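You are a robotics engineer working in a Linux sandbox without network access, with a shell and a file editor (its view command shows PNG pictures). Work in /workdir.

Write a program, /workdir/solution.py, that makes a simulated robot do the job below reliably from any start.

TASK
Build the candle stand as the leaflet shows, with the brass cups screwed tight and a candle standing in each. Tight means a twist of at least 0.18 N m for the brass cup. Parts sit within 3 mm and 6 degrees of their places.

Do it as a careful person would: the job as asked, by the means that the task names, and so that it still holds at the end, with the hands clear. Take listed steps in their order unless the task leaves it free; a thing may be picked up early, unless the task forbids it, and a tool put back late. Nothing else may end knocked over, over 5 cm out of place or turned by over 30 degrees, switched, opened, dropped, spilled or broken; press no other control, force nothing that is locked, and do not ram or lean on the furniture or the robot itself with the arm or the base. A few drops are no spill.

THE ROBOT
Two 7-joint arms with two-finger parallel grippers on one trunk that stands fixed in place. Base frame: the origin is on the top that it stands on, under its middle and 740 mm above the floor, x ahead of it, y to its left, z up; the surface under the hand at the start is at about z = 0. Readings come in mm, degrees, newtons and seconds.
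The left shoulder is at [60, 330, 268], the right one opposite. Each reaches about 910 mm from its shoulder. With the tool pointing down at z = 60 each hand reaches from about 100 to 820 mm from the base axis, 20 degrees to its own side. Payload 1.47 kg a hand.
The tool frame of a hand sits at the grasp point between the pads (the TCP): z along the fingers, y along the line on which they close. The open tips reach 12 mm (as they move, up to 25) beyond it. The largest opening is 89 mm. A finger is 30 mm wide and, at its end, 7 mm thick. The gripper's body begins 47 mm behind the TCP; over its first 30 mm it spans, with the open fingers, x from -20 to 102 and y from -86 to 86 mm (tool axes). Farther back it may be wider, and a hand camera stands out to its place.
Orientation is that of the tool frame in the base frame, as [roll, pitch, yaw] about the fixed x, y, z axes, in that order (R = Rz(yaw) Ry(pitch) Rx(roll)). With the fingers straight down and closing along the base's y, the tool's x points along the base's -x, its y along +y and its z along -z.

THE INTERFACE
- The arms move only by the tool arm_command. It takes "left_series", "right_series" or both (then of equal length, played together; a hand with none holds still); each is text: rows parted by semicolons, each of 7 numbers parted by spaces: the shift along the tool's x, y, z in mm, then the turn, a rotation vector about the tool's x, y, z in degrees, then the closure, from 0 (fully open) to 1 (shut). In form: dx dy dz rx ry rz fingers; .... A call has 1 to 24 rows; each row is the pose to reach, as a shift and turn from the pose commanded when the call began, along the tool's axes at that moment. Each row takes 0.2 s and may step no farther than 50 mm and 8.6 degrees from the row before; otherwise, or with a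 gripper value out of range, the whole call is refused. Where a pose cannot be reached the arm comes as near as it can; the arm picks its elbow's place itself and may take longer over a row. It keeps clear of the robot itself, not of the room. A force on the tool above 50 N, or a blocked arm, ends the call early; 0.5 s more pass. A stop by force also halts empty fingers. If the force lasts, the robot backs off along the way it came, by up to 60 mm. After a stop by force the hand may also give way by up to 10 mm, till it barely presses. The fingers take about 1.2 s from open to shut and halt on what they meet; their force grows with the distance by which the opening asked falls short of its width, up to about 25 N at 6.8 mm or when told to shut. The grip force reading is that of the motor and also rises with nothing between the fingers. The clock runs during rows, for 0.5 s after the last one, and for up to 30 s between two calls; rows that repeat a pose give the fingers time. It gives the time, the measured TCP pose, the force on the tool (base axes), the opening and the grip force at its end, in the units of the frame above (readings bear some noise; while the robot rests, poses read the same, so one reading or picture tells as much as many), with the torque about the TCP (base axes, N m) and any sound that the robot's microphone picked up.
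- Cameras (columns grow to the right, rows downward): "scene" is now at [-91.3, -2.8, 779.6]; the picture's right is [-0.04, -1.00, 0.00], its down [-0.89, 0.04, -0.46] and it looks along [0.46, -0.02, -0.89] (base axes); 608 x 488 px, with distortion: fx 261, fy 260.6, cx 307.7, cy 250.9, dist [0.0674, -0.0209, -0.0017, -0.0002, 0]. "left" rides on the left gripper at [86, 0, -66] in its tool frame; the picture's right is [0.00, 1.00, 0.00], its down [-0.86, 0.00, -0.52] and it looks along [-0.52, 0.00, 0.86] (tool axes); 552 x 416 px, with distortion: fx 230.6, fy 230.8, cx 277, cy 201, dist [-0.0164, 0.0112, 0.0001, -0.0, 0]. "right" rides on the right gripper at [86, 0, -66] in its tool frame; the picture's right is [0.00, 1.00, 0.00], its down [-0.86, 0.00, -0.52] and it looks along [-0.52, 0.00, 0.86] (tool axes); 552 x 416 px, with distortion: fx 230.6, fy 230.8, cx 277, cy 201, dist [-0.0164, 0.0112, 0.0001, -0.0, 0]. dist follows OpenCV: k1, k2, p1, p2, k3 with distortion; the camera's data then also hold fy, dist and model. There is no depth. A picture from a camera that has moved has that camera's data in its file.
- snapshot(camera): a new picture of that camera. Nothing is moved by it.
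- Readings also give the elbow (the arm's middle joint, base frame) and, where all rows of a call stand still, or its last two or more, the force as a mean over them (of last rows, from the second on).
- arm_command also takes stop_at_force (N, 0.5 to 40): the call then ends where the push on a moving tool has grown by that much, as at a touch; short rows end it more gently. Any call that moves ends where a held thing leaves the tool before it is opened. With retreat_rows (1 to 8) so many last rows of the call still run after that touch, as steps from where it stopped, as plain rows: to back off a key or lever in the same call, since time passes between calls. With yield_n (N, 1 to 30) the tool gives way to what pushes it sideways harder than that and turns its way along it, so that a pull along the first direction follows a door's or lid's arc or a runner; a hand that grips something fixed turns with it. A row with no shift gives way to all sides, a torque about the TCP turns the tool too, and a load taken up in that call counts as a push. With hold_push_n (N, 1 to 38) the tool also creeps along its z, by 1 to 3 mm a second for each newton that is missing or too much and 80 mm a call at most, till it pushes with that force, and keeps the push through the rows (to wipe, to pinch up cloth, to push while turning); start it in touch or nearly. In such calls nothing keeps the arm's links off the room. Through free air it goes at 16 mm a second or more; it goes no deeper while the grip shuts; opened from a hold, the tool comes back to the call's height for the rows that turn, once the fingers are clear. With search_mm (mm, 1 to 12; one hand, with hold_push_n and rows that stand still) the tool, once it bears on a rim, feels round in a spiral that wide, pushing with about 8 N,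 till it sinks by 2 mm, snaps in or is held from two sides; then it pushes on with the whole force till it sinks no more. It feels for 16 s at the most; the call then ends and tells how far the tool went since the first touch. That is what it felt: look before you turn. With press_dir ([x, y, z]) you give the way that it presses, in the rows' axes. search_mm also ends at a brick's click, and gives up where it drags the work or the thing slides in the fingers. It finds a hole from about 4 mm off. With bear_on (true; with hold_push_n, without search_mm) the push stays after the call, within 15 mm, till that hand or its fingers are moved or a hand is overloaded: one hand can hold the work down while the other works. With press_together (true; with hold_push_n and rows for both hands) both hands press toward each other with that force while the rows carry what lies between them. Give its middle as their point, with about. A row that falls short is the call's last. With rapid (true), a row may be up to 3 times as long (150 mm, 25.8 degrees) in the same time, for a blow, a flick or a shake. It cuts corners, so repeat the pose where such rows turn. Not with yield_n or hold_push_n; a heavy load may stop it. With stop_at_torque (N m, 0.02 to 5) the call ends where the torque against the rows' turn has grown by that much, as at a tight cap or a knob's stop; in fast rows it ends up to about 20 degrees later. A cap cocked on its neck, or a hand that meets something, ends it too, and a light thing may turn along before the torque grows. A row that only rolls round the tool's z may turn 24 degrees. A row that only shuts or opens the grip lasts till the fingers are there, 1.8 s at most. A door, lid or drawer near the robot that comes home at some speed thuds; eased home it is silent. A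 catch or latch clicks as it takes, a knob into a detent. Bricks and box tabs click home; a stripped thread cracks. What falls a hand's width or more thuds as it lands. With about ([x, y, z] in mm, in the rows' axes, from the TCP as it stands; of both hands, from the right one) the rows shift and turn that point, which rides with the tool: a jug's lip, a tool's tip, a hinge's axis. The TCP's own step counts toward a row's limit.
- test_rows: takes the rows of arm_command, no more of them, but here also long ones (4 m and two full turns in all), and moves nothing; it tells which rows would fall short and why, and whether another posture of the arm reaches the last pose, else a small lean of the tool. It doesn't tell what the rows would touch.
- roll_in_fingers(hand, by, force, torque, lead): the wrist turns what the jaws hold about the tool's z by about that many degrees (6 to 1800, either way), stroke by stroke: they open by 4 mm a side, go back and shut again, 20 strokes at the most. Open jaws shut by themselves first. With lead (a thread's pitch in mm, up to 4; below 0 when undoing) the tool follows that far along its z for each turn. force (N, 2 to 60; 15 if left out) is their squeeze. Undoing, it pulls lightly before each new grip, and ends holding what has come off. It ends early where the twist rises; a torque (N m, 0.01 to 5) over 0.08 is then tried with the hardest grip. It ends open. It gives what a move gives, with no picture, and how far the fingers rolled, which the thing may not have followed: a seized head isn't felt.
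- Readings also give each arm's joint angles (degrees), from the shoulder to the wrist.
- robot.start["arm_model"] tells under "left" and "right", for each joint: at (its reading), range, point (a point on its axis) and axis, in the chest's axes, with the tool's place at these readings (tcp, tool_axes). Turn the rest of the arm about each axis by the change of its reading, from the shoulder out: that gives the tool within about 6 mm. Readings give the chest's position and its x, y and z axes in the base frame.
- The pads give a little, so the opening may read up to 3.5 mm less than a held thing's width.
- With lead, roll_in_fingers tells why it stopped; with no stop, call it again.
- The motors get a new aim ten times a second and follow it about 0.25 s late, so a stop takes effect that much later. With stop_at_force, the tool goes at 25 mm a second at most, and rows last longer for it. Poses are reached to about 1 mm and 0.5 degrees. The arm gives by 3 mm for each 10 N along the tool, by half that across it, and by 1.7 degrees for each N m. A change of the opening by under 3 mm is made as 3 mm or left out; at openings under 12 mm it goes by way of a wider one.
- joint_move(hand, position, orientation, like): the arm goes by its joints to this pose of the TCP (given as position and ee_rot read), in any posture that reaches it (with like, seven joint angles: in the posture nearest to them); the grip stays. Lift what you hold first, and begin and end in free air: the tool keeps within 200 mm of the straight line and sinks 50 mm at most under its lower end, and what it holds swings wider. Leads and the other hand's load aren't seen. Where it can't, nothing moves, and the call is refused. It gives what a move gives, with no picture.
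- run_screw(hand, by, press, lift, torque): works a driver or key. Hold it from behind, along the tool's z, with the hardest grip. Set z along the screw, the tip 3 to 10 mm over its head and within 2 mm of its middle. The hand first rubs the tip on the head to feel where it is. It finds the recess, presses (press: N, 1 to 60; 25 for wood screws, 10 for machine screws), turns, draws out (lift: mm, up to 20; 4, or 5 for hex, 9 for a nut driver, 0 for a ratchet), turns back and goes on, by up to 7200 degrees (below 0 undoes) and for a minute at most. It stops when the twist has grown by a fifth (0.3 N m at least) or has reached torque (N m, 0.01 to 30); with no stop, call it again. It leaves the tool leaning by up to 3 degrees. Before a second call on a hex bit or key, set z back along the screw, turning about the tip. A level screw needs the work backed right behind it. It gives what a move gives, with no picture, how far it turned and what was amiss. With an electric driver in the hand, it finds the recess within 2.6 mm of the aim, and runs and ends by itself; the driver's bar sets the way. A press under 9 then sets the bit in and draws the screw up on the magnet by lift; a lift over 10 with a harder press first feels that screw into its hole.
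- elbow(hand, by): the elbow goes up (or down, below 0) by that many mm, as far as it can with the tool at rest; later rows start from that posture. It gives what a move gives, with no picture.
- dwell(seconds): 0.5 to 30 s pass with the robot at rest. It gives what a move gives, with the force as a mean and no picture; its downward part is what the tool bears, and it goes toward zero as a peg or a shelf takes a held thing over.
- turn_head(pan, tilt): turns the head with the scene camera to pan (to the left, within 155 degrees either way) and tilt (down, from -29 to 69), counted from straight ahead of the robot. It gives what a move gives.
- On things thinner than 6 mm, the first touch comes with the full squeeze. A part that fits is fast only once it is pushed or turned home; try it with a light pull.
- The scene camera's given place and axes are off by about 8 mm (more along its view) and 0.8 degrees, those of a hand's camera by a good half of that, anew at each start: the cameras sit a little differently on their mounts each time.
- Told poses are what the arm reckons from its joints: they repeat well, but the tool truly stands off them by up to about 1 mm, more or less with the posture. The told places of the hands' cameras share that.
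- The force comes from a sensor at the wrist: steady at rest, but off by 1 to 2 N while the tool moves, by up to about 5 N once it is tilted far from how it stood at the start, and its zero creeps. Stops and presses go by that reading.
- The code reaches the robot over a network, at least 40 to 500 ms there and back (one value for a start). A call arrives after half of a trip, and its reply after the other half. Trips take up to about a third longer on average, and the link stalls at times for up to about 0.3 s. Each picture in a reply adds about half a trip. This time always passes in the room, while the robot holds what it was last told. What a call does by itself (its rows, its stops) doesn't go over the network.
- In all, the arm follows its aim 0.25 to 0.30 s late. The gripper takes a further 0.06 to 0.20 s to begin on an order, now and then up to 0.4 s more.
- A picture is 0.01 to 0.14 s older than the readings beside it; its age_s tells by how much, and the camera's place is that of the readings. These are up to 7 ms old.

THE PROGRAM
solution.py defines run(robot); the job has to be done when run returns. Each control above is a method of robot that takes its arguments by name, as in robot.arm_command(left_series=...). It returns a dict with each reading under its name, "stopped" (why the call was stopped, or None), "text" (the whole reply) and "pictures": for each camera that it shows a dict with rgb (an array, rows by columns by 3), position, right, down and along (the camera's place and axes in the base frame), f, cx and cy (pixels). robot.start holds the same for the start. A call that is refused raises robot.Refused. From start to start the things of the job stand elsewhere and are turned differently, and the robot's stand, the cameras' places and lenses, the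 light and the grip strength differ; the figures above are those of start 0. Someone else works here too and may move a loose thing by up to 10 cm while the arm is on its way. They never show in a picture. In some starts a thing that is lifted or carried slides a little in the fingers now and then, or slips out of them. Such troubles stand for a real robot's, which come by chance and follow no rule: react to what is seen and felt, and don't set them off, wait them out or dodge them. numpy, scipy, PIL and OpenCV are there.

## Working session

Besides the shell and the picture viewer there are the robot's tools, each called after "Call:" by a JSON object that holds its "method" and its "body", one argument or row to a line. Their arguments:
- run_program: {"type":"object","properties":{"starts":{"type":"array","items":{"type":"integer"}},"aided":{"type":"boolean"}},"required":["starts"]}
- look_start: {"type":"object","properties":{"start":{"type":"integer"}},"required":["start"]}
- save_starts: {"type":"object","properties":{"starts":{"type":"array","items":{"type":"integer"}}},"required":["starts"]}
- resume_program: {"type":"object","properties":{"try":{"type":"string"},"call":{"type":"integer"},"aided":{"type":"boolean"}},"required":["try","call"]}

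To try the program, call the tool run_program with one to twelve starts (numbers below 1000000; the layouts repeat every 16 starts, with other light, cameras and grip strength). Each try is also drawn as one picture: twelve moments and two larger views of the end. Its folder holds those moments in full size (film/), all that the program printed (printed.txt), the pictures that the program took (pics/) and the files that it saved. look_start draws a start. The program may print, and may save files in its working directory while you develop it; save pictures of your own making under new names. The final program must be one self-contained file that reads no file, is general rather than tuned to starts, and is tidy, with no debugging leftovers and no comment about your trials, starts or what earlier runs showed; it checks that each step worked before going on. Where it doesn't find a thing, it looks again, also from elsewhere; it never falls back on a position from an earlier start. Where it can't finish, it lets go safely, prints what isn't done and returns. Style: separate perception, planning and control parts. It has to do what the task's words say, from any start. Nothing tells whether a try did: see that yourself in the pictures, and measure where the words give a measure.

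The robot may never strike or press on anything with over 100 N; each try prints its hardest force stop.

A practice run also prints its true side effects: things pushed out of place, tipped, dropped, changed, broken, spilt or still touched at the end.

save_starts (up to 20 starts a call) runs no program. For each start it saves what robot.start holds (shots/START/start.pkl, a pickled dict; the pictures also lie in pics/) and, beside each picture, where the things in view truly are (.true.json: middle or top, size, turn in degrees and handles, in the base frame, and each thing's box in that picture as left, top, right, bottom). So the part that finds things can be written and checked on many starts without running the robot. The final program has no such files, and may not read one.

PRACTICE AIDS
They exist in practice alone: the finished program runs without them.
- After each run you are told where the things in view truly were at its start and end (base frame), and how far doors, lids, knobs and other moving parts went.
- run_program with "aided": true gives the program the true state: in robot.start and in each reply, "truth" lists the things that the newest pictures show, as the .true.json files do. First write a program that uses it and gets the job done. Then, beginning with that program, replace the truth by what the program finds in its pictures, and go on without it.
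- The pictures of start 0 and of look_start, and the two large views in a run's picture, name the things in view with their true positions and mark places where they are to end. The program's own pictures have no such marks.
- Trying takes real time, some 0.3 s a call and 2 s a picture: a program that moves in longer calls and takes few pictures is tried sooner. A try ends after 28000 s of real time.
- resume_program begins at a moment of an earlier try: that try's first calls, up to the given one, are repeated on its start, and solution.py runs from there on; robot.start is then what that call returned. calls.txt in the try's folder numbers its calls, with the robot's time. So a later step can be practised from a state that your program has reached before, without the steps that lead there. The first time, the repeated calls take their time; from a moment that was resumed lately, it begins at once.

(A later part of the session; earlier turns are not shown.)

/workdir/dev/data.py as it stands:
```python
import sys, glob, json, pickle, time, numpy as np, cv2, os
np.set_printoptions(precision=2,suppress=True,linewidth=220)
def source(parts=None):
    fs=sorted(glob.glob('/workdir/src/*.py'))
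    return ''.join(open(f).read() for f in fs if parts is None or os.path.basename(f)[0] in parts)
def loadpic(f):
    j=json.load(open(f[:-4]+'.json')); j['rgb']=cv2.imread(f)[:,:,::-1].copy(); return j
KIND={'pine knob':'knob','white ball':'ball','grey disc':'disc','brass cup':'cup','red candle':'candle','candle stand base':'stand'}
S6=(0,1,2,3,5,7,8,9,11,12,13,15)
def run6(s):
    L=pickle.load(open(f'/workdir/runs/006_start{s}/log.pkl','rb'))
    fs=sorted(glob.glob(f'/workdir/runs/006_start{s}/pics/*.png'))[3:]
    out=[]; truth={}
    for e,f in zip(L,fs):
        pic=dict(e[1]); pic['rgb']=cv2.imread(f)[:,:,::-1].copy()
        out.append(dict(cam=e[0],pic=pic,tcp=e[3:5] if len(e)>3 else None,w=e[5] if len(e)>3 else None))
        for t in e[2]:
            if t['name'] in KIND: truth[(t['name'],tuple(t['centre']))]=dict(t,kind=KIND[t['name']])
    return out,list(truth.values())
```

```bash
cd /workdir; sed -n 300,570p src/g_job.py; cat dev/hook.py dev/x_drop.py
```

```text
        """Measures the part in the hand and its rod in one more picture; the way down was planned for its grip."""
        planned = self.load.grip
        views.append(self.look_at_load())
        self.check_stand(views[-2:], seat.rod)
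        if angle_between(self.load.grip.axis, planned.axis) > 10 or not can_seat(seat.kind, self.load.grip):
            raise Setback(f'the {seat.kind} has turned in the fingers')

    def is_on(self, seat):
        """Whether a picture shows that the part in the hand went onto its rod or into its cup, and not past it."""
        load, grip = self.load, self.load.grip
        self.check_stand([self.look_at_load()], seat.rod)
        off = self.world.seat_pose(seat).local(self.hands[load.side].pose.apply(load.grip.p))[:2]
        log('off', off)  #DEV
        load.grip = grip if seat.kind == 'candle' else load.grip
        return np.linalg.norm(off) < 8

    def engage(self, seat):
        """Gets the part started on its rod or in its cup, feeling for the way in if it catches.

        The camera is least sure along its own heading, so the later attempts aim a little to either side of that.
        """
        load, hand, views = self.load, self.hands[self.load.side], []
        self.sight(seat, views)
        for aside in (0, 0, 2.5, -2.5):
            hand.move(self.tool_at(seat, -LOOK_GAP))
            self.sight(seat, views)
            load.grip = load.grip.shifted(np.cross(Y, load.grip.axis) * aside)
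            if not hand.glide(self.tool_at(seat, -3), step=5, stop_at_force=3):
                hand.glide(self.tool_at(seat, seat.started + 2), step=1, stop_at_force=3)
            for radius, rows in ((1.2, 12), (2.3, 14)):
                if self.depth_on(seat) < seat.started:
                    log('caught at %.1f' % self.depth_on(seat))  #DEV
                    hand.stir(-self.world.stand.axis, radius, rows)
            depth = self.depth_on(seat)
            log('engage %.1f' % depth)  #DEV
            if depth >= seat.started and self.is_on(seat) and (seat.kind == 'cup' or self.lower(seat)):
                return
            self.check_load()
            if depth < seat.started and not -1.5 < depth < 2.5:
                load.grip = touched(load.grip, self.world.stand.axis @ hand.pose.R, depth)
            hand.move(hand.aim.shifted(self.world.stand.axis * (self.depth_on(seat) + 6)), step=6)
            views = []
        self.set_down()
        raise Setback(f'the {seat} did not go on')

    def lower(self, seat):
        """Slides the part down as far as the hand can go with it; tells whether it is far enough on to be let go."""
        load, hand, down = self.load, self.hands[self.load.side], -self.world.stand.axis
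        goal, bead = seat.entry - release_height(seat, load.grip, load.width), seat.kind in BEADS
        for force in (4, 4, 7, 7):
            stopped = hand.glide(hand.aim.shifted(down * (goal - self.depth_on(seat))), step=4 if bead else 2,
                                 stop_at_force=force, yield_n=2)
            rest = goal - self.depth_on(seat)
            log('lower: rest %.1f of %.1f' % (rest, goal), bool(stopped))  #DEV
            if rest < 10:
                return True
            if stopped:
                hand.stir(down, 0.7, 6)
        return self.depth_on(seat) > 20

    def regrip(self, seat):
        """Takes hold of the part that is on its rod but not yet home."""
        world, hold = self.world, HOLDS[seat.kind][0]
        grip = pad_grips(hold, 0.0)[0][1].inverse()
        plans = [(dive.cost, side, dive) for side, arm in self.arms.items()
                 for dive in plan_seating(arm, world, seat, grip, hold.width,
                                          obstacles_of(world, self.resting_arm(other_side(side), 0), but_rod=seat.rod),
                                          self.hands[side].posture)[:3]]
        for _, side, dive in sorted(plans, key=lambda plan: plan[0]):
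            self.rest(other_side(side))
            if self.go_to_first(side, [dive]):
                break
        else:
            raise Setback(f'no hand can get at the {seat}')
        hand = self.hands[side]
        hand.open_to(hold.width + 18)
        self.look_at_rod(side, seat)
        if world.rider is None:
            raise Setback(f'there is no {seat}')
        home = world.seat_pose(seat)
        height = max(world.rider + 2, release_height(seat, grip, hold.width))
        hand.move(aligned(hand.aim, grip, home.apply(Z * (seat.entry + LOOK_GAP)), home.axis))
        hand.move(aligned(hand.aim, grip, home.apply(Z * height), home.axis), step=5, stop_at_force=6)
        hand.shut()
        if abs(hand.opening - hold.width + 1) > 4:
            raise Setback(f'the fingers did not close properly on the {seat}')
        self.hold(Load(side, seat.kind, grip.shifted(Z * (height - world.rider)), hand.opening))
        world.rider = None

    def screw(self, side, seat):
        """Runs the cup in the hand down its thread, stroke by stroke, and tightens it."""
        hand, wide = self.hands[side], HOLDS['cup'][0].width + 9
        back, forth = plan_stroke(self.arms[side], hand.posture, self.obstacles(side, but_rod=seat.rod), wide)
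        if back + forth < 60:
            raise Setback('there is no room to turn the cup')
        level, at, snug = hand.aim.p - hand.aim.axis * 1.5, 0.0, False
        hand.run([np.r_[Z * 1.0, 0, 0, 0]])
        for _ in range(int(2500 / (back + forth)) + 2):
            if forth - at > 5:
                angle, snug = hand.roll(forth - at, THREAD_PITCH * (forth - at) / 360, stop_at_torque=0.1)
                at += angle
            log('stroke at %.0f' % at, 'z %.1f' % hand.pose.p[2], hand.reading('ft_force'), hand.reading('torque'), hand.opening, hand.posture.round(), snug and snug[:70])  #DEV
            hand.open_to(wide)
            start = float(np.clip(at, -back, forth - 60)) if snug else -back
            hand.roll(start - at, (level - hand.aim.p) @ hand.aim.axis)
            at, zero = start, hand.twist()
            hand.shut()
            if snug:
                angle, twist = self.tighten(hand, zero)
                at += angle
                if twist >= TIGHT:
                    return
        raise Setback('the cup does not come tight')

    @staticmethod
    def tighten(hand, zero):
        """Turns a snug cup on in small steps, pressing the stand down; returns the angle and the greatest twist."""
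        angle, most, spare = hand.roll(2, 4.0)[0], 0.0, 4
        while True:
            most = max(most, hand.twist() - zero)
            spare -= most >= TIGHT
            log('tighten %.0f %.3f' % (angle, hand.twist() - zero), hand.reading('ft_force'), 'lag %.1f' % turn_vector(hand.pose.R.T @ hand.aim.R)[2])  #DEV
            if most >= FIRM or spare == 0 or angle > 42:
                return angle, most
            angle += hand.roll(3 if most < 0.2 else 2, 0.15)[0]

    def mount(self, seat):
        """Puts a part in its place on the stand and checks that it is there."""
        world = self.world
        if not self.load and world.rider is None:
            self.level_stand()
        if world.rider is not None and abs(world.rider) < seat.tolerance and seat.kind != 'cup':
            return world.seat_next()
        if world.rider is None:
            self.carry_to(seat)
            self.engage(seat)
        else:
            self.regrip(seat)
            if seat.kind != 'cup':
                self.lower(seat)
        load, side, hand = self.load, self.load.side, self.hands[self.load.side]
        self.hold(None)
        world.rider = 0.0
        if seat.kind == 'cup':
            self.screw(side, seat)
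        hand.open_to(load.width + 14)
        axis = world.stand.axis
        top = world.seat_pose(seat).apply(Z * (seat.entry + SHAPES[seat.kind].height / 2))
        hand.move(hand.aim.shifted(axis * max(0.0, (top - hand.aim.p) @ axis + 35)))
        self.look_at_rod(side, seat)
        if world.rider is None or abs(world.rider) >= seat.tolerance:
            raise Setback(f'the {seat} is not in its place')
        log('SEATED', seat, '%.1f' % world.rider)  #DEV
        world.seat_next()
        self.rise(side)

    def level_stand(self):
        """If the stand hangs over the board's edge, lifts it by its middle rod and sets it flat on the board."""
        world = self.world
        if stands_firmly(world) or any(seat.rod == 1 and seat.head > 60 for seat in world.seated):
            return
        for place, side in itertools.product(level_places(world), sorted(self.hands, key=lambda side: -world.stand.p[1] * ARM_FEET[side][1])):
            hand = self.hands[side]
            dives = plan_stand_move(self.arms[side], world, place, self.obstacles(side, but_stand=True), hand.posture)
            if dives:
                self.rest(other_side(side))
            if dives and self.go_to_first(side, dives[:1]):
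                break
        else:
            return
        log('LEVEL', world.stand.p, place.p, side)  #DEV
        grip = world.stand.inverse() @ dives[0].goal
        hand.open_to(36)
        self.check_stand([self.look(side)], 1)
        hand.move(world.stand @ grip.shifted(Z * APPROACH))
        hand.move(world.stand @ grip, step=5, stop_at_force=6)
        hand.shut()
        held = Pose([*world.stand.p[:2], place.p[2] + 16], swing(world.stand.axis, Z) @ world.stand.R)
        try:
            if not 4 < hand.opening < 10:
                raise Setback('the fingers did not close on the middle rod', survey=True)
            hand.move(held @ grip, step=4)
            hand.move((place @ grip).shifted(Z * 16), step=8)
        finally:
            hand.glide(hand.aim.shifted(Z * -24), step=2.5, stop_at_force=9)
            world.stand = Pose([*(hand.pose @ grip.inverse()).p[:2], place.p[2]], place.R)
            hand.open_to(36)
        hand.move(hand.aim.shifted(Z * 110))
        view = self.look(side)
        self.check_stand([view], 1)

    # ---- The whole

    def recover(self, setback):
        """Raises the hand and brings the picture of the table up to date."""
        world, side = self.world, self.last_side
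        hand = self.hands[side]
        if self.load and hand.opening < 0.55 * self.load.width:
            self.hold(None)
        if not self.load and hand.closure == 1:
            hand.open_to(max(hand.opening + 14, 50))
        self.rise(side)
        if world.stand and world.missing() and not setback.survey:
            view = self.look(side)
            if not self.load:
                world.rider = world.height_on_rod([view], world.next_seat)
            world.notice(view)
        if setback.survey or world.stand is None or world.missing():
            self.survey()

    def persist(self, step, *arguments, tries=14):
        """Runs a step until it works; tells whether it did."""
        setback = None
        for _ in range(tries):
            try:
                if setback:
                    self.recover(setback)
                step(*arguments)
                return True
            except Setback as trouble:
                log('SETBACK', trouble)  #DEV
                setback = trouble
            except self.link.robot.Refused as refusal:
                log('SETBACK', 'refused', refusal)  #DEV
                setback = Setback(f'a move was refused ({refusal})')
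        print(f'Giving up: {setback}.')
        return False

    def build(self):
        if self.persist(self.survey, tries=2):
            while self.world.next_seat and self.persist(self.mount, self.world.next_seat):
                pass

    def let_go(self):
        """Puts down what is still held, on the spot if need be, and takes the hands clear."""
        if self.load:
            side, hand = self.load.side, self.hands[self.load.side]
            try:
                self.set_down()
            except Setback:
                hand.glide(hand.aim.shifted(Z * (BOARD_TOP - hand.aim.p[2])), step=5, stop_at_force=4)
                self.hold(None)
        for side in sorted(self.hands, key=lambda side: side != self.last_side):
            hand = self.hands[side]
            try:
                if hand.closure == 1:
                    hand.open_to(hand.opening + 14)
                self.rise(side)
                self.rest(side)
            except Setback as trouble:
                print(f'Not done: clearing the hands, as {trouble}.')

    def report(self):
        for seat in self.world.seats:
            if seat not in self.world.seated:
                print(f'Not done: the {seat}.')


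def run(robot):
    job = Job(robot)
    log_begin(job)  #DEV
    job.build()
    job.let_go()
    job.report()
    log_end(job)  #DEV


import time as _time, pickle as _pickle, traceback as _tb
np.set_printoptions(precision=1, suppress=True, linewidth=250)
_L = dict(f=None, job=None, n=2, t0=_time.time(), shots=[], calls=0, sb=[])
def log(*a):
    if _L['f'] is None: _L['f'] = open('log.txt', 'w', buffering=1)
    t = _L['job'].link.readings['clock'] if _L['job'] else 0
    if a[0] == 'SETBACK': _L['sb'].append('%.0f %s' % (t, str(a[1])[:60]))
    print('%.0f' % t, *a, file=_L['f'])
def log_call(link, control, args):
    _L['calls'] += 1
    r = link.readings; side = args.get('hand') or [k for k in args if k.endswith('_series')][0].split('_')[0]
    extra = [l[:170] for l in r['text'].split('\n') if not l.startswith(('left_', 'right_', 'clock', 'chest', 'head', 'left joints', 'right joints', 'truth'))]
    opts = {k: v for k, v in args.items() if k not in ('hand', 'position', 'orientation', 'like', 'press_dir') and not k.endswith('_series')}
    log('  .', _L['calls'], control[:5], side[0], r[side + '_position'], 'w', r[side + '_width'], 'F', r[side + '_ft_force'], 'q', np.round(r[side + '_joint angles']).astype(int), opts or '', *extra)
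def log_shot(hand, reply):
    _L['n'] += 1; _L['calls'] += 1
    job = _L['job']; ld = job.load
    truth = [(t['name'], t['centre'], t['yaw'], t['tilt']) for t in reply.get('truth', [])]
    pic = {k: v for k, v in reply['pictures'][hand.side].items() if k != 'rgb'}
    w = job.world
    _L['shots'].append(dict(n=_L['n'], side=hand.side, pic=pic, tool=(hand.pose.p, hand.pose.R), w=hand.opening, truth=truth,
        load=ld and (ld.kind, ld.grip.p, ld.grip.R), stand=w.stand and (w.stand.p, w.stand.R), seated=[w.seats.index(s) for s in w.seated],
        loose=[(s.kind, s.pose.p, s.pose.R) for s in w.loose], clock=job.link.readings['clock'], rider=w.rider))
    near = [t for t in truth if np.linalg.norm(np.array(t[1][:2]) - hand.pose.p[:2]) < 40 or t[0].endswith('base')]
    log('  pic', _L['n'], hand.side[0], *['%s%s y%.0f T%s' % (t[0].split()[-1], [int(v) for v in t[1]], t[2], t[3]) for t in near])
    _dump()
def _dump():
    job = _L['job']; w = job.world
    _pickle.dump(dict(shots=_L['shots'], cams={s: (c.mount, c.tint) for s, c in job.cameras.items()},
        board=w.board and (w.board.pose.p, w.board.pose.R, w.board.half), room=w.room and (w.room.far, w.room.right, w.room.left, w.room.leaflet), rack=w.rack and (w.rack.p, w.rack.R)), open('shots.pkl', 'wb'))
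def log_world(w):
    log('WORLD stand', w.stand.p, 'tilt %.1f' % w.stand.tilt, 'missing', w.missing(), *['%s%s T%.0f q%.2f' % (s.kind, s.pose.p.round().astype(int), s.pose.tilt, s.quality) for s in w.loose])
def log_begin(job):
    _L['job'] = job
def log_end(job):
    _dump()
    print('t %.0f wall %.0f cpu %.0f' % (job.link.readings['clock'], _time.time() - _L['t0'], _time.process_time()), *_L['sb'][:16], sep='|')
class _Abort(Exception): pass
_log0, _run0 = log, run
def log(*a):
    _log0(*a)
    if _L['job'] and (len(_L['sb']) > _L.get('most', 12) or _L['job'].link.readings['clock'] > _L.get('until', 1400) or sum('tight' in s for s in _L['sb']) > 1): raise _Abort()
def run(robot):
    try: _run0(robot)
    except _Abort:
        print('ABORTED'); log_end(_L['job'])


_L['most'], _L['until'] = 24, 1700
_rng = dict(r=None, done=set())
def _drop(job, where):
    ld = job.load; seat = job.world.next_seat; i = job.world.seats.index(seat)
    if _rng['r'] is None:
        r = _rng['r'] = np.random.default_rng(int(job.link.robot.start['pictures']['scene']['rgb'].astype(int).sum() % 100003))
        picks = [r.integers(0, 3), r.integers(3, 8), r.integers(8, 11), r.integers(11, 14)]
        _rng['plan'] = {int(k): ('near', 'near', 'hover', 'rod')[r.integers(4)] for k in picks}
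        log('PLAN', _rng['plan'])
    if ld and _rng['plan'].get(i) == where and i not in _rng['done']:
        _rng['done'].add(i); h = job.hands[ld.side]
        log('DROP', ld.kind, where, h.pose.p); _L['sb'].append('DROP %s %s' % (ld.kind, where))
        h.open_to(ld.width + 8); h.shut()
_move0, _take0, _engage0 = Hand.move, Job.take, Job.engage
def _move(self, goal, **o):
    _move0(self, goal, **o)
    if o.get('step') == 14 and _L['job'].load: _drop(_L['job'], 'near')
def _take(self, f):
    _take0(self, f); _drop(self, 'hover')
def _engage(self, seat):
    h = self.hands[self.load.side]
    if _rng['plan'].get(self.world.seats.index(seat)) == 'rod' and self.world.seats.index(seat) not in _rng['done']:
        h.move(h.aim.shifted(np.r_[_rng['r'].uniform(-25, 25, 2), 0]))
    _drop(self, 'rod'); _engage0(self, seat)
Hand.move, Job.take, Job.engage = _move, _take, _engage
```

```bash
cd /workdir; cat src/a_common.py src/d_world.py
```

```text
"""Builds the candle stand: beads threaded on three rods, brass cups screwed on, candles set in.

Lengths are in mm and angles in degrees, in the robot's base frame unless said otherwise.
"""
import copy
import itertools
from dataclasses import dataclass, field, replace

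import cv2
import numpy as np
from scipy.optimize import least_squares
from scipy.sparse.csgraph import dijkstra
from scipy.spatial.distance import cdist
from scipy.spatial.transform import Rotation

# ======================================================================================
# Geometry
# ======================================================================================

X, Y, Z = np.eye(3)


def unit(v):
    return v / max(np.linalg.norm(v), 1e-9)


def turn(vector):
    """Rotation matrix of a rotation vector."""
    return cv2.Rodrigues(np.radians(np.asarray(vector, float)))[0]


def turn_vector(matrix):
    return Rotation.from_matrix(matrix).as_rotvec(degrees=True)


def angle_between(a, b):
    return float(np.degrees(np.arccos(np.clip(unit(a) @ unit(b), -1, 1))))


def swing(a, b):
    """The shortest rotation that takes direction a to direction b."""
    normal = np.cross(a, b)
    if np.linalg.norm(normal) < 1e-6:
        normal = np.cross(a, X if abs(a[0]) < 0.9 else Y)
    return turn(unit(normal) * angle_between(a, b))


def nearest_rotation(matrix):
    u, _, vt = np.linalg.svd(np.asarray(matrix, float))
    return u @ vt


class Pose:
    """A frame: its origin p and its axes, the columns of R."""

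    def __init__(self, p=(0, 0, 0), R=np.eye(3)):
        self.p = np.array(p, float)
        self.R = R

    def __matmul__(self, other):
        return Pose(self.apply(other.p), self.R @ other.R)

    def apply(self, points):
        return np.asarray(points, float) @ self.R.T + self.p

    def local(self, points):
        return (np.asarray(points, float) - self.p) @ self.R

    def inverse(self):
        return Pose(-self.p @ self.R, self.R.T)

    def shifted(self, by):
        return Pose(self.p + by, self.R)

    def nudged(self, step):
        """Shifted by step[:3] and turned about its own origin by step[3:]."""
        return Pose(self.p + step[:3], turn(step[3:]) @ self.R)

    @property
    def axis(self):
        return self.R[:, 2]

    @property
    def tilt(self):
        return angle_between(self.axis, Z)


def lathe(*profile):
    """Points on a turned body with this (radius, height) profile."""
    a = np.linspace(0, 2 * np.pi, 40, endpoint=False)
    return np.vstack([np.c_[r * np.cos(a), r * np.sin(a), np.full(len(a), z)] for r, z in profile])


def block(xs, ys, zs):
    return np.array(list(itertools.product(xs, ys, zs)), float)


# ======================================================================================
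# The kit
# ======================================================================================

@dataclass
class Shape:
    """A body made of convex pieces; a part lies about its middle, with its bore along z."""
    paint: str
    pieces: list            # point clouds
    height: float = 0.0
    radius: float = 0.0
    bore: tuple = None      # radius and height of the dark opening on top
    two_way: bool = False   # either end may be up

    def __post_init__(self):
        self.cloud = np.vstack(self.pieces)

    def moved(self, by):
        return Shape(self.paint, [piece + by for piece in self.pieces])


SHAPES = {
    'knob': Shape('pine', [lathe((11, -17), (17.3, -13.5), (18.2, -8.5), (16.5, -3.5), (10, 1)),
                           lathe((10, 1), (8.7, 6.5)), lathe((8.7, 6.5), (11.7, 12.5), (11.6, 15.3), (8.5, 17))],
                  34, 18, (4.6, 15.6)),
    'ball': Shape('grey', [lathe((7, -18), (15.2, -13), (18.9, -6.5), (20, 0), (18.9, 6.5), (15.2, 13), (7, 18))],
                  36, 20, (4.55, 17.1), True),
    'disc': Shape('grey', [lathe((17, -10), (23.2, -5.2), (24, 0), (23.2, 5.2), (17, 10))], 20, 24, (4.55, 9.1), True),
    'cup': Shape('brass', [lathe((8.7, -18), (8.7, -8)), lathe((12, -8), (19.8, -4.7), (19.8, -3.7)),
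                           lathe((13.4, -5), (13.4, 15), (14.5, 16.6))], 36, 20, (12.25, 16.6)),
    'candle': Shape('red', [lathe((10, -55), (10.5, -54), (10.5, 38), (8.1, 50), (2.3, 55.5))], 110, 10.5),
}
BEADS = ('knob', 'ball', 'disc')
BOARD_TOP = 9.0
RACK_HALF, RACK_TOP, RACK_DEPTH = np.array([89.0, 23.0]), 29.0, 16.0
CUP_DEPTH = 20.0
THREAD_PITCH = 1.25

# The stand's frame lies in the middle of the base's top face, with x along the row of rods.
BASE_HALF, BASE_HEIGHT = np.array([150.0, 42.5]), 28.0
ROD_SPOTS = (-100.0, 0.0, 100.0)
ROD_LENGTHS = (79.0, 119.0, 79.0)
BASE = Shape('dark', [np.vstack([block((-147.5, 147.5), (-40, 40), (0, -28)),
                                 block((-150, 150), (-40, 40), (-2.5, -25.5)),
                                 block((-147.5, 147.5), (-42.5, 42.5), (-2.5, -25.5))])])


def rod_feet(stand):
    return stand.apply(np.outer(ROD_SPOTS, X))


@dataclass(frozen=True)
class Seat:
    """A part's place on the stand: its rod, and how high its lower end stands over the base."""
    kind: str
    rod: int
    foot: float

    @property
    def head(self):
        return self.foot + SHAPES[self.kind].height

    @property
    def middle(self):
        return np.array([ROD_SPOTS[self.rod], 0.0, (self.foot + self.head) / 2])

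    @property
    def entry(self):
        """How far above this place the part first meets its rod, or a candle its cup."""
        return CUP_DEPTH if self.kind == 'candle' else ROD_LENGTHS[self.rod] - self.foot

    @property
    def started(self):
        """How far the part must sink from there before it is sure not to stand on an edge."""
        return 9.0 if self.kind == 'candle' else 3.5

    @property
    def tolerance(self):
        """How near to this place's height a picture must show the part; a candle cannot stick half way."""
        return 7.0 if self.kind == 'candle' else 4.0

    def __str__(self):
        return f"{self.kind} on the {'middle' if self.rod == 1 else 'outer'} rod"


def leaflet_seats():
    """The places of all parts, in the leaflet's order; within a step the outer rods come first."""
    steps = [('knob', 0), ('knob', 2), ('knob', 1), ('ball', 0), ('ball', 2), ('disc', 1), ('ball', 1), ('disc', 1),
             ('cup', 0), ('cup', 2), ('cup', 1), ('candle', 0), ('candle', 2), ('candle', 1)]
    seats, tops = [], [0.0, 0.0, 0.0]
    for kind, rod in steps:
        seats.append(Seat(kind, rod, tops[rod] - CUP_DEPTH * (kind == 'candle')))
        tops[rod] = seats[-1].head
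    return seats


def in_front(clouds, view, subject):
    """Those of some upright things that stand nearer to a camera than a subject's place; all if there is none."""
    def away(point):
        return np.linalg.norm((point - view.camera.p)[:2])

    return [cloud for cloud in clouds if subject is None or away(cloud.mean(0)) < away(subject)]


@dataclass
class Shot:
    """A picture from a hand's camera, with that hand's pose and opening, and clouds that cover what it holds."""
    picture: dict
    tool: Pose
    opening: float
    load: list = field(default_factory=list)


class Camera:
    """A hand's camera: how it sits off its told place, and how it shows colours."""

    def __init__(self):
        self.mount, self.tint, self.slack = np.zeros(6), None, 6.0

    def develop(self, shot, subject=None):
        """A view that is blind to the robot, or only to what of it stands in front of a subject's place."""
        view = View(shot.picture, self.mount)
        hand = [shot.tool.apply(cloud) for cloud in hand_clouds(shot.opening, self.slack)]
        view = view.without(hand + shot.load + in_front(ROBOT_CLOUDS, view, subject))
        if self.tint is not None:
            classify(view, self.tint)
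        return view

    def balance(self, shots):
        self.tint = board_tint([self.develop(shot) for shot in shots])

    def calibrate(self, shots, board):
        """Finds the mount with which upright parts, seen from several sides, keep their places."""
        views = [self.develop(shot) for shot in shots]

        def level(xy):
            return board.inside(xy) > -250 and abs(board.inside(xy)) > 25

        marks = distinct([s for view in views for s in find_parts([view], board, level, SMALL_KINDS, examine_upright)
                          if s.quality > 0.7])
        guess = np.array([board.resting(SHAPES[mark.kind], mark.pose.p).p for mark in marks])
        places = guess
        for reach in (12, 0):
            sights = [(view, k, pixel) for view in views for k, mark in enumerate(marks)
                      for pixel in centre_pixel(view, SHAPES[mark.kind], Pose(places[k]), reach)]
            if len(sights) < len(marks) + 4:
                return False
            self.mount, places = adjust_mount(sights, guess)
            for view in views:
                view.remount(self.mount)
        self.slack = 1.5
        return True


SMALL_KINDS = BEADS + ('cup',)


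def centre_pixel(view, shape, pose, reach):
    """Where a view shows the middle of an upright part near this pose: one pixel, or none."""
    whole = view.camera.local(pose.p)[2] > 50 and view.shows(view.project(pose.apply(shape.cloud))).all()
    if not whole or view.ray(view.project(pose.p))[2] > -0.55:
        return []
    pose, support = fit([(view, shape)], centred(view, shape, pose, reach)[0] if reach else pose, leeway(10, 0, 0))
    return [view.project(pose.p)] if support > 0.6 else []


def adjust_mount(sights, guess):
    """The mount and the places that best explain some sights, each a view, a place's index and a pixel."""
    def misses(values):
        mount, places = Pose().nudged(values[:6]), values[6:].reshape(-1, 3)
        pixels = [(view.project(places[k], view.told @ mount) - pixel) / 0.3 for view, k, pixel in sights]
        return np.concatenate(pixels + [values[:3] / 5, values[3:6], ((places - guess) / (50, 50, 0.3)).ravel()])

    rough = least_squares(misses, np.r_[np.zeros(6), guess.ravel()], loss='soft_l1')
    values = least_squares(misses, rough.x, loss='cauchy', f_scale=1.5).x
    return values[:6], values[6:].reshape(-1, 3)


def clouds_of(kind, pose):
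    return [pose.apply(piece) for piece in SHAPES[kind].pieces]


class World:
    """What is known of the table: the room, the stand with what is seated on it, and the loose parts."""

    def __init__(self):
        self.board = self.room = self.stand = self.rack = None
        self.seats = leaflet_seats()
        self.seated = []
        self.rider = None       # how far above its seat the next part is, if it is on its rod but not done with
        self.in_hand = False    # whether the next part is being carried
        self.loose = []
        self.doubtful = []      # places where a close look did not find what a far one had shown

    @property
    def next_seat(self):
        return next((seat for seat in self.seats if seat not in self.seated), None)

    @property
    def ground(self):
        return replace(self.board, stand=self.stand)

    def needed(self, kind):
        """How many parts of a kind must still lie loose."""
        under_way = self.next_seat if self.in_hand or self.rider is not None else None
        return sum(seat.kind == kind for seat in self.seats if seat not in self.seated and seat != under_way)

    def seat_next(self):
        self.seated.append(self.next_seat)
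        self.rider = None

    def seat_pose(self, seat):
        return self.stand @ Pose(seat.middle)

    def on_stand(self, stand):
        """The seats whose parts are on the stand, each with that part's pose."""
        found = [(seat, stand @ Pose(seat.middle)) for seat in self.seated]
        if self.rider is not None:
            found.append((self.next_seat, stand @ Pose(self.next_seat.middle + Z * self.rider)))
        return found

    def seated_clouds(self, stand):
        return [cloud for seat, pose in self.on_stand(stand) for cloud in clouds_of(seat.kind, pose)]

    def rod_targets(self, views, rod):
        """What shows best of a rod, in the stand's frame: its bare end and its topmost part, but for a loose candle."""
        stack = [(seat.kind, pose.p) for seat, pose in self.on_stand(Pose()) if seat.rod == rod and seat.kind != 'candle']
        shapes = [SHAPES[kind].moved(middle) for kind, middle in stack[-1:]]
        foot = 3 + max((shape.cloud[:, 2].max() for shape in shapes), default=0)
        shapes += [rod_shape(rod, foot)] if foot < ROD_LENGTHS[rod] - 12 else []
        candles = [cloud for seat, pose in self.on_stand(self.stand or Pose()) if seat.kind == 'candle'
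                   for cloud in clouds_of(seat.kind, pose)]
        return [(view, shape) for view in (view.without(candles) for view in views) for shape in shapes]

    def stand_targets(self, views, pose):
        covered = self.seated_clouds(pose)
        return ([base_target(view.without(covered), pose) for view in views] +
                [target for rod in range(3) for target in self.rod_targets(views, rod)])

    def find_stand(self, views):
        """Looks for the stand anywhere; tells whether it was found."""
        starts = [pose for pose in (rough_base(views), self.stand) if pose]
        fits = [fit(self.stand_targets(views, pose), pose, leeway(20, 5, 5, 8), reaches=(6, 5, 4, 3, 3, 2, 2, 1.5, 1.5))
                for pose in starts]
        pose, support = max(fits, key=lambda f: f[1], default=(None, 0.0))
        log('find_stand', [round(f[1], 2) for f in fits], pose and pose.p, pose and round(pose.tilt, 1))  #DEV
        if support < 0.5:
            return False
        if pose.R[:, 0] @ (self.stand.R[:, 0] if self.stand else Y) < 0:
            pose = pose @ Pose(R=turn(Z * 180))
        if pose.tilt < 1.2:
            ground = BOARD_TOP if pose.p[2] - BASE_HEIGHT > BOARD_TOP / 2 - 1 else 0.0
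            pose = Pose([*pose.p[:2], ground + BASE_HEIGHT], swing(pose.axis, Z) @ pose.R)
        self.stand = pose
        return True

    def track_stand(self, views, rod):
        """Refits the stand near where it was, best at this rod; tells whether the views bear that out."""
        pose, support = fit(self.stand_targets(views, self.stand), self.stand, leeway(3, 0, 0, 1.5),
                            reaches=(6, 4, 3, 2, 1.5, 1.5))
        there, rod_support = fit(self.rod_targets(views, rod), pose, leeway(0.3, 0, 0), reaches=(2, 1.5, 1.5))
        log('track', pose.p - self.stand.p, there.p - pose.p, 'sup %.2f %.2f' % (support, rod_support), 'rod', there.apply(X * ROD_SPOTS[rod]))  #DEV
        if support > 0.5:
            self.stand = there if rod_support > 0.4 else pose
        return support > 0.35

    def height_on_rod(self, views, seat):
        """How far above this seat the views show a part on its rod, or None if they show none."""
        shape, home = SHAPES[seat.kind], self.seat_pose(seat)
        others = [cloud for other, pose in self.on_stand(self.stand) if other.rod != seat.rod
                  for cloud in clouds_of(other.kind, pose)]
        views = [view.unshaded().without(in_front(others, view, home.p)) for view in views]
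        views = [view for view in views if view.shows(view.project(home.apply(shape.cloud))).mean() > 0.4]
        targets = [(view, shape) for view in sorted(views, key=lambda view: -view.scale(home.p))[:3]]
        slide = np.c_[leeway(0.6 if seat.kind == 'candle' else 0.15, 0, 0), np.r_[home.axis * 3, 0, 0, 0]]
        best, height = 0.5, None
        for start in np.arange(0, seat.entry, 4.0) if targets else ():
            pose, quality = rated_fit(targets, home.shifted(home.axis * start), slide)
            if start == 0: log('rod-check', seat, 'q %.2f h %.1f' % (quality, (pose.p - home.p) @ home.axis))  #DEV
            if quality > best:
                best, height = quality, float((pose.p - home.p) @ home.axis)
            if best > 0.7:
                break
        log('  best q %.2f' % best, height)  #DEV
        return height if height is None or height > -1.5 * seat.tolerance else None

    def open_ground(self, xy):
        """Whether a loose part can lie at this place."""
        room, (x, y) = self.room, xy[:2]
        on_leaflet = x > room.leaflet[0] and room.leaflet[1] < y < room.leaflet[2]
        on_rod = np.linalg.norm(rod_feet(self.stand)[:, :2] - (x, y), axis=1).min() < 24
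        return -90 < x < room.far and room.right < y < room.left and not on_leaflet and not on_rod

    def clear_of_stand(self, view, subject=None):
        """A view that is blind to the stacks on the stand, or only to those in front of a subject's place."""
        return view.without(in_front(self.seated_clouds(self.stand), view, subject))

    def find_loose(self, views):
        """Lists the loose parts anew, from views of the whole table."""
        views = [self.clear_of_stand(view) for view in views]
        standing = [s for s in standing_candles(views, self.ground, self.rack) if self.open_ground(s.pose.p)]
        if len(standing) > 1 and (self.rack is None or len(standing) == 3 == self.needed('candle')):
            self.rack = rectangle(np.float32([s.pose.p[:2] for s in standing]), RACK_TOP)[0]
        views = [view.without([c for s in standing for c in clouds_of('candle', s.pose)]) for view in views]
        found = standing + lying_candles(views, self.ground) + find_parts(views, self.ground, self.open_ground, SMALL_KINDS)
        for s in found:
            s.quality -= 0.15 * self.doubts(s)
        self.loose = []
        for kind in SHAPES:
            ranked = distinct([s for s in found if s.kind == kind and self.open_ground(s.pose.p)])
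            self.loose += [s for k, s in enumerate(ranked) if k < self.needed(kind) or s.quality > 0.72]

    def forget(self, part):
        self.doubtful.append(part.pose.p)
        self.loose = [s for s in self.loose if s is not part]

    def doubts(self, part):
        return sum(np.linalg.norm(part.pose.p - place) < 8 for place in self.doubtful)

    def missing(self):
        return [kind for kind in SHAPES if sum(s.kind == kind for s in self.loose) < self.needed(kind)]

    def refit(self, view, part, reach):
        """Fits a loose part to a close view; tells whether it lies within reach of where it was thought to."""
        view = self.clear_of_stand(view, part.pose.p)
        if part.kind == 'candle' and part.pose.tilt < 30:
            seen = examine_candle([view], part.pose)
        else:
            lean = 8 if part.pose.tilt > 0 or part.kind == 'ball' else 0
            seen = appraise([view], part.kind, part.pose, leeway(5, 0.15, lean))
        if part.kind != 'candle' and seen.quality < (0.9 if part.pose.tilt > 0 else 0.6):
            afresh = examine([view], part.kind, seen.pose.p, self.ground)
            seen = afresh if afresh.quality > seen.quality + 0.07 else seen
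        edges = fit([(view.unshaded(), SHAPES[part.kind])], seen.pose, leeway(0.1, 0, 0), reaches=(1.5,))[1]
        log('refit', part.kind, seen.pose.p, seen.pose.p - part.pose.p, 'tilt %.0f/%.0f e %.2f q %.2f' % (part.pose.tilt, seen.pose.tilt, edges, seen.quality))  #DEV
        if max(seen.quality, edges) < 0.47 - 0.07 * self.doubts(part) or np.linalg.norm(seen.pose.p - part.pose.p) > reach:
            return False
        axis = Z if part.pose.tilt == 0 and seen.pose.tilt < 7 else seen.pose.axis
        axis = -axis if SHAPES[part.kind].two_way and axis @ part.pose.axis < 0 else axis
        part.pose = Pose(seen.pose.p, swing(part.pose.axis, axis) @ part.pose.R)
        return True

    def notice(self, view):
        """Adds the parts that a view shows where none was known."""
        def unknown(xy):
            near = np.linalg.norm(xy - view.camera.p[:2]) < 1.3 * view.camera.p[2]
            return near and self.open_ground(xy) and all(np.linalg.norm(xy - s.pose.p[:2]) > 14 for s in self.loose)

        tall = [c for s in self.loose if s.kind == 'candle' for c in clouds_of(s.kind, s.pose)]
        for seen in find_parts([self.clear_of_stand(view).without(tall)], self.ground, unknown, SMALL_KINDS):
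            whole = view.shows(view.project(seen.pose.apply(SHAPES[seen.kind].cloud))).mean() > 0.8
            if seen.quality > 0.65 and whole and unknown(seen.pose.p[:2]):
                log('noticed', seen.kind, seen.pose.p, 'tilt %.0f q %.2f' % (seen.pose.tilt, seen.quality))  #DEV
                self.loose = [s for s in self.loose if np.linalg.norm(s.pose.p - seen.pose.p) > 28] + [seen]
```

```bash
cd /workdir; cat src/b_vision.py; cat dev/lv.sh; cat dev/p1.py
```

```text
# ======================================================================================
# Perception
# ======================================================================================

def sample(image, pixels):
    """Bilinear samples of an image at an (n, m, 2) array of pixels."""
    return cv2.remap(image, pixels.astype(np.float32), None, cv2.INTER_LINEAR, borderMode=cv2.BORDER_REPLICATE)


class View:
    """A picture without distortion, and the camera that took it."""

    def __init__(self, picture, mount):
        self.focal = np.array([picture['f'], picture.get('fy', picture['f'])], float)
        self.centre = np.array([picture['cx'], picture['cy']], float)
        lens = np.array([[self.focal[0], 0, self.centre[0]], [0, self.focal[1], self.centre[1]], [0, 0, 1]])
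        self.rgb = cv2.undistort(np.ascontiguousarray(picture['rgb'], np.uint8), lens,
                                 np.array(picture.get('dist', np.zeros(5)), float))
        self.size = np.array(self.rgb.shape[1::-1])
        axes = np.stack([picture['right'], picture['down'], picture['along']], 1)
        self.told = Pose(picture['position'], nearest_rotation(axes))
        self.remount(mount)
        self.smooth = cv2.GaussianBlur(self.rgb.astype(np.float32), (0, 0), 0.7) + 8
        self.level = cv2.GaussianBlur(self.smooth, (0, 0), 3.0)
        r, g, b = cv2.split(np.log(self.smooth))
        self.colour = cv2.merge([(r + g + b) / 3, r - g, (r + g) / 2 - b])  # lightness, redness, yellowness
        self.blind = np.zeros(self.rgb.shape[:2], np.uint8)
        self.paint = {}
        self.shade = 0.12   # a step in shade counts for less than one in colour, since shadows make such steps too

    def remount(self, mount):
        self.camera = self.told @ Pose().nudged(mount)

    def project(self, points, camera=None):
        local = (camera or self.camera).local(points)
        return local[..., :2] / np.maximum(local[..., 2:], 5) * self.focal + self.centre

    def ray(self, pixel):
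        return unit(self.camera.R @ np.r_[(pixel - self.centre) / self.focal, 1])

    def at_height(self, pixel, z):
        ray = self.ray(pixel)
        return self.camera.p + ray * (z - self.camera.p[2]) / min(ray[2], -1e-3)

    def scale(self, point):
        """Pixels to the mm at a point."""
        return self.focal[0] / max(self.camera.local(point)[2], 5)

    def without(self, clouds):
        """The same view, blind also where these convex point clouds cover it."""
        mask = np.zeros_like(self.blind)
        for cloud in clouds:
            if self.camera.local(cloud)[:, 2].mean() > 5:
                hull = cv2.convexHull(np.clip(self.project(cloud), -4000, 4000).round().astype(np.int32))
                cv2.fillConvexPoly(mask, hull, 1)
        rest = copy.copy(self)
        rest.blind = self.blind | cv2.dilate(mask, np.ones((3, 3), np.uint8))
        return rest

    def unshaded(self):
        """The same view, for a thing off the ground, along whose outline no shadow falls."""
        view = copy.copy(self)
        view.shade = 0.33
        return view

    def shows(self, pixels):
        """Which of these pixels lie in the picture and are not covered."""
        inside = ((pixels > 2) & (pixels < self.size - 3)).all(-1)
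        u, v = np.moveaxis(np.clip(pixels, 0, self.size - 1).round().astype(int), -1, 0)
        return inside & (self.blind[v, u] == 0)


def hull_samples(view, cloud, spacing):
    """Evenly spaced points on the outline of a convex cloud, their outward picture normals, and the outline."""
    pixels = view.project(cloud).astype(np.float32)
    corner = cv2.convexHull(pixels, returnPoints=False)[:, 0]
    following = np.roll(corner, -1)
    sides = pixels[following] - pixels[corner]
    lengths = np.linalg.norm(sides, axis=1) + 1e-9
    ends = np.cumsum(lengths)
    along = np.linspace(0, ends[-1], int(np.clip(ends[-1] / spacing, 12, 160)), endpoint=False)
    k = np.searchsorted(ends, along, side='right')
    rest = ((ends[k] - along) / lengths[k])[:, None]
    normals = np.c_[sides[k, 1], -sides[k, 0]] / lengths[k, None]
    return rest * cloud[corner[k]] + (1 - rest) * cloud[following[k]], normals, pixels[corner]


def contour(view, shape, pose):
    """The visible edges of a shape: points, picture normals, and which of them are dark on the inside."""
    outlines = [hull_samples(view, pose.apply(piece), 2.0) for piece in shape.pieces]
    found = []
    for own, (points, normals, _) in enumerate(outlines):
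        keep = np.ones(len(points), bool)
        for other, (_, _, hull) in enumerate(outlines):
            if other != own:
                keep &= [cv2.pointPolygonTest(hull, tuple(p), True) < -0.7 for p in view.project(points)]
        found.append((points[keep], normals[keep], np.full(keep.sum(), shape.paint == 'dark')))
    if shape.bore:
        for end in (1, -1) if shape.two_way else (1,):
            ring = pose.apply(lathe((shape.bore[0], end * shape.bore[1])))
            if angle_between(end * pose.axis, view.camera.p - ring.mean(0)) < 66:
                points, normals, _ = hull_samples(view, ring, 1.5)
                found.append((points, normals, np.ones(len(points), bool)))
    points, normals, dark = (np.concatenate(column) for column in zip(*found))
    seen = view.shows(view.project(points))
    return points[seen], normals[seen], dark[seen]


EDGE_STEP = 0.5
GLARE = 0.3     # pixels by which light bleeds into a dark thing
EDGE_MIX = np.array([[1, 1, 1], [1, -1, 0], [0.25, 0.25, -0.5]], np.float32).T


def edge_profiles(view, paint, points, normals, dark, reach):
    """Edge strength along each normal, from -reach to reach pixels; higher where the paint ends outward."""
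    steps = np.arange(-reach, reach + 0.01, EDGE_STEP)
    line = view.project(points)[:, None] + normals[:, None] * steps[:, None]
    out = normals[:, None]
    change = (sample(view.smooth, line + out) - sample(view.smooth, line - out)) / sample(view.level, line) @ EDGE_MIX
    strength = np.linalg.norm(change * (view.shade, 1, 1), axis=2)
    liking = np.ones_like(strength)
    if paint in view.paint:
        ending = sample(view.paint[paint], line - 2 * out) - sample(view.paint[paint], line + 2 * out)
        liking = np.clip(0.4 + ending, 0.15, 1.0)
    strength[dark], liking[dark] = np.maximum(change[dark, :, 0], 0) * 0.18, 1.0
    return steps, strength, liking


def best_shift(view, shape, pose, reach):
    """The shift in the picture, up to reach pixels, that lays most of a contour on edges, and that share."""
    points, normals, dark = contour(view, shape, pose)
    if len(points) < 8:
        return np.zeros(2), 0.0
    steps, strength, liking = edge_profiles(view, shape.paint, points, normals, dark, 1.5 * reach + 1)
    grid = np.arange(-reach, reach + 0.01, max(0.7, reach / 12))
    shifts = np.stack(np.meshgrid(grid, grid), -1).reshape(-1, 2)
    index = np.clip(np.round((shifts @ normals.T - steps[0]) / EDGE_STEP).astype(int), 0, len(steps) - 1)
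    votes = (np.tanh(strength / 0.12) * liking)[np.arange(len(points)), index].mean(1)
    return shifts[votes.argmax()], float(votes.max())


def edge_offsets(view, paint, points, normals, dark, reach):
    """For each contour point: how far out its edge lies (pixels), and a weight from 0 to 1."""
    steps, strength, liking = edge_profiles(view, paint, points, normals, dark, reach + 1)
    inner = strength[:, 1:-1]
    peak = (inner >= strength[:, :-2]) & (inner >= strength[:, 2:])
    merit = np.sqrt(strength) * liking * np.exp(-0.5 * (steps / reach) ** 2)
    k = (merit[:, 1:-1] * peak).argmax(1) + 1
    each = np.arange(len(k))
    before, top, after = strength[each, k - 1], strength[each, k], strength[each, k + 1]
    fraction = np.clip((after - before) / (2 * np.maximum(2 * top - before - after, 1e-6)), -0.5, 0.5)
    weight = np.clip((top * liking[each, k] - 0.02) / 0.06, 0, 1) * peak.any(1)
    return steps[k] + fraction * EDGE_STEP + GLARE * dark, weight


def fit(targets, start, freedom, prior=None, reaches=(4, 3, 2, 1.5, 1.5)):
    """Lays the contours of a rigid body on the edges in some views.

    Each target is a view and a shape in the body's frame. The columns of freedom (6 x n) are the shifts
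    and turns by which the body may plausibly differ from the prior pose.
    Returns the pose and the share of the contours that lies on edges.
    """
    pose, prior, support = start, prior or start, 0.0
    for reach in reaches:
        rows, misses, weights = [], [], []
        for view, shape in targets:
            points, normals, dark = contour(view, shape, pose)
            if len(points) < 6:
                continue
            miss, weight = edge_offsets(view, shape.paint, points, normals, dark, reach)
            local = view.camera.local(points)
            gain = normals * view.focal / local[:, 2:]
            push = np.c_[gain, -(gain * local[:, :2]).sum(1) / local[:, 2]] @ view.camera.R.T
            rows.append(np.c_[push, np.radians(np.cross(points - pose.p, push))] @ freedom)
            misses.append(miss)
            weights.append(weight)
        if not rows:
            return pose, 0.0
        rows, misses, weights = np.vstack(rows), np.concatenate(misses), np.concatenate(weights)
        away = np.linalg.lstsq(freedom, np.r_[pose.p - prior.p, turn_vector(pose.R @ prior.R.T)], rcond=None)[0]
        step = np.zeros(len(away))
        for _ in range(4):
            w = weights / (1 + ((misses - rows @ step) / (0.35 * reach)) ** 2)
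            step = np.linalg.solve(rows.T * w @ rows + np.eye(len(step)), rows.T * w @ misses - away)
        pose = pose.nudged(freedom @ step)
        support = float(np.mean(weights / (1 + ((misses - rows @ step) / 1.1) ** 4)))
    return pose, support


def leeway(shift, rise, lean, spin=0.0):
    """Plausible departures along and about the base axes."""
    amounts = np.array([shift, shift, rise, lean, lean, spin], float)
    return np.diag(amounts)[:, amounts > 0]


def finger_tip(opening):
    """How far the finger tips reach beyond the TCP."""
    return 25 - 55 * (1 - np.sqrt(1 - (opening / 110 - 0.148) ** 2))


def hand_clouds(opening, slack):
    """The parts of a hand that its own camera sees, in tool axes, each grown by slack."""
    tip, inner = finger_tip(opening), opening / 2 - slack
    wide, narrow = (-15 - slack, 15 + slack), (-12 - slack, 12 + slack)
    clouds = [block((-25, 24 + slack), (-56, 56), (-60, -45 + slack))]
    for side in (-1, 1):
        clouds.append(block(wide, side * np.array([inner, opening / 2 + 12 + slack]), (tip - 37, tip + slack)))
        clouds.append(np.vstack([block(narrow, side * np.array([inner + 2, opening / 2 + 17]), (tip - 45, tip - 33)),
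                                 block(narrow, side * np.array([14, 58 + opening / 3]), (-60, tip - 66))]))
    return clouds


ARM_FEET = {'left': np.array([60.0, 330.0, 0.0]), 'right': np.array([60.0, -330.0, 0.0])}
ROBOT_CLOUDS = [lathe((53, 0), (53, 45)), block((-135, 72), (-28, 28), (45, 106)),
                np.vstack([block((-45, 22), (-20, 20), (100,)), block((-100, -35), (-20, 20), (330,))])]
for foot in ARM_FEET.values():
    ROBOT_CLOUDS += [lathe((66, 0), (66, 14)) + foot, lathe((52, 0), (56, 300)) + foot,
                     block((-95, 0), (-25, 25), (5, 45)) + foot]
#!/bin/bash
# compact log view
W=${W:-220} /workdir/dev/lg.sh "$@" | sed -E 's/base\[[^]]*\] y[-0-9]* T0//' | grep -vE "^[0-9]+ pic [0-9]+ [lr] *$|track|rod-check|stroke"
import sys; sys.path.insert(0,'/workdir/dev')
from data import *
from truth import things
def log(*a): pass
exec(source('abcde'))
BOARDS={7:(337,76,-90)}
EXTRA={9:[('ball',(165,-419,18),0)]}
def true_world(s):
    T=things(s); w=World(); st=pickle.load(open(f'/workdir/shots/{s}/start.pkl','rb'))
    b=[t for t in T if 'work board' in t['name']]; bx,by,yaw=BOARDS.get(s) or (*b[0]['centre'][:2],b[0]['yaw'])
    w.board=Board(Pose([bx,by,9],turn(Z*yaw)),np.array([450,175.]))
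    ry=-24 if s==9 else by; rx=337 if s==9 else bx
    w.room=Room(rx+396,ry-615,ry+560,(rx+192,ry-210,ry+212))
    for t in T:
        k=KIND.get(t['name']); c=np.array(t['centre'],float)
        if k=='stand':
            R=turn(Z*t['yaw']); R=turn(Y*-t['tilt'])@R
            w.stand=Pose(c-R[:,2]*45.5,R)
            if not t['tilt']: w.stand.p[2]=37
        elif k:
            R=turn(Y*-t['tilt']) if k!='ball' else turn(Z*40)@turn(Y*t['tilt'])
            w.loose.append(Sighting(k,Pose(c,R),0.9))
    for k,c,tl in EXTRA.get(s,[]): w.loose.append(Sighting(k,Pose(c),0.9))
    w.rack=rectangle(np.float32([x.pose.p[:2] for x in w.loose if x.kind=='candle']),RACK_TOP)[0]
    return w,{h:Arm(h,st) for h in ('left','right')},st
if __name__=='__main__':
  for s in map(int,sys.argv[1:]):
    w,arms,st=true_world(s); t0=time.time()
    restq={(h,k):arms[h].posture(hand_pose(h,*RESTS[k])) for h in arms for k in range(len(RESTS))}
    idle=lambda h,k: arms[other_side(h)].balls(restq[other_side(h),k][None],True)[0]
    msg=''
    if not stands_firmly(w):
        pl=level_places(w); msg=f'move {w.stand.p.round()} -> '
        if pl:
            mv=[plan_stand_move(arms[h],w,pl[0],obstacles_of(w,idle(h,0),but_stand=True),restq[h,0]) for h in arms]
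            msg+=f'{pl[0].p.round()} turn {turn_vector(pl[0].R@w.stand.R.T)[2]:.0f} {[m and round(m[0].cost+m[1].cost,1) for m in mv]} {time.time()-t0:.1f}s'; w.stand=pl[0]
    print('==',s,msg); out=[]
    for seat in w.seats:
        t0=time.time()
        for k in range(len(RESTS)):
            P=[plan_fetch(arms[h],w,p,seat,idle(h,k),k,restq[h,0],[]) for h in arms for p in w.loose if p.kind==seat.kind]
            P=[p for p in P if p]
            if P: break
        if not P: print('  NO PLAN',seat,[p.pose.p for p in w.loose if p.kind==seat.kind]); w.seated.append(seat); continue
        f=min(P,key=lambda f:f.cost); ob=obstacles_of(w,idle(f.side,k))
        r=route(arms[f.side],restq[f.side,0],f.dive.posture,ob,60)
        D=plan_seating(arms[f.side],w,seat,f.grasp.grip,f.grasp.width,obstacles_of(w,idle(f.side,k),f.part,seat.rod),f.dive.posture)
        r2=D and route(arms[f.side],f.dive.posture,D[0].posture,obstacles_of(w,idle(f.side,k),f.part),f.grasp.width,part_balls(seat.kind,f.grasp.grip))
        lean=angle_between(f.grasp.tool.axis,-Z)
        if f.cost>5 or not r or not r2 or len(r)+len(r2)>2 or k: print(f'  {seat.kind}{seat.rod} {f.part.pose.p.round().astype(int)} T{f.part.pose.tilt:.0f} {f.side[0]} rest{k} cost {f.cost:.1f} lean {lean:.0f} pitch {pitch_of(f.grasp.grip):.0f} grip {f.grasp.grip.p.round(1)} {"rough"*f.grasp.rough} q {f.dive.posture.round().astype(int)} legs {r and len(r)} {r2 and len(r2)} {time.time()-t0:.1f}s')
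        w.loose.remove(f.part); w.seated.append(seat)
```

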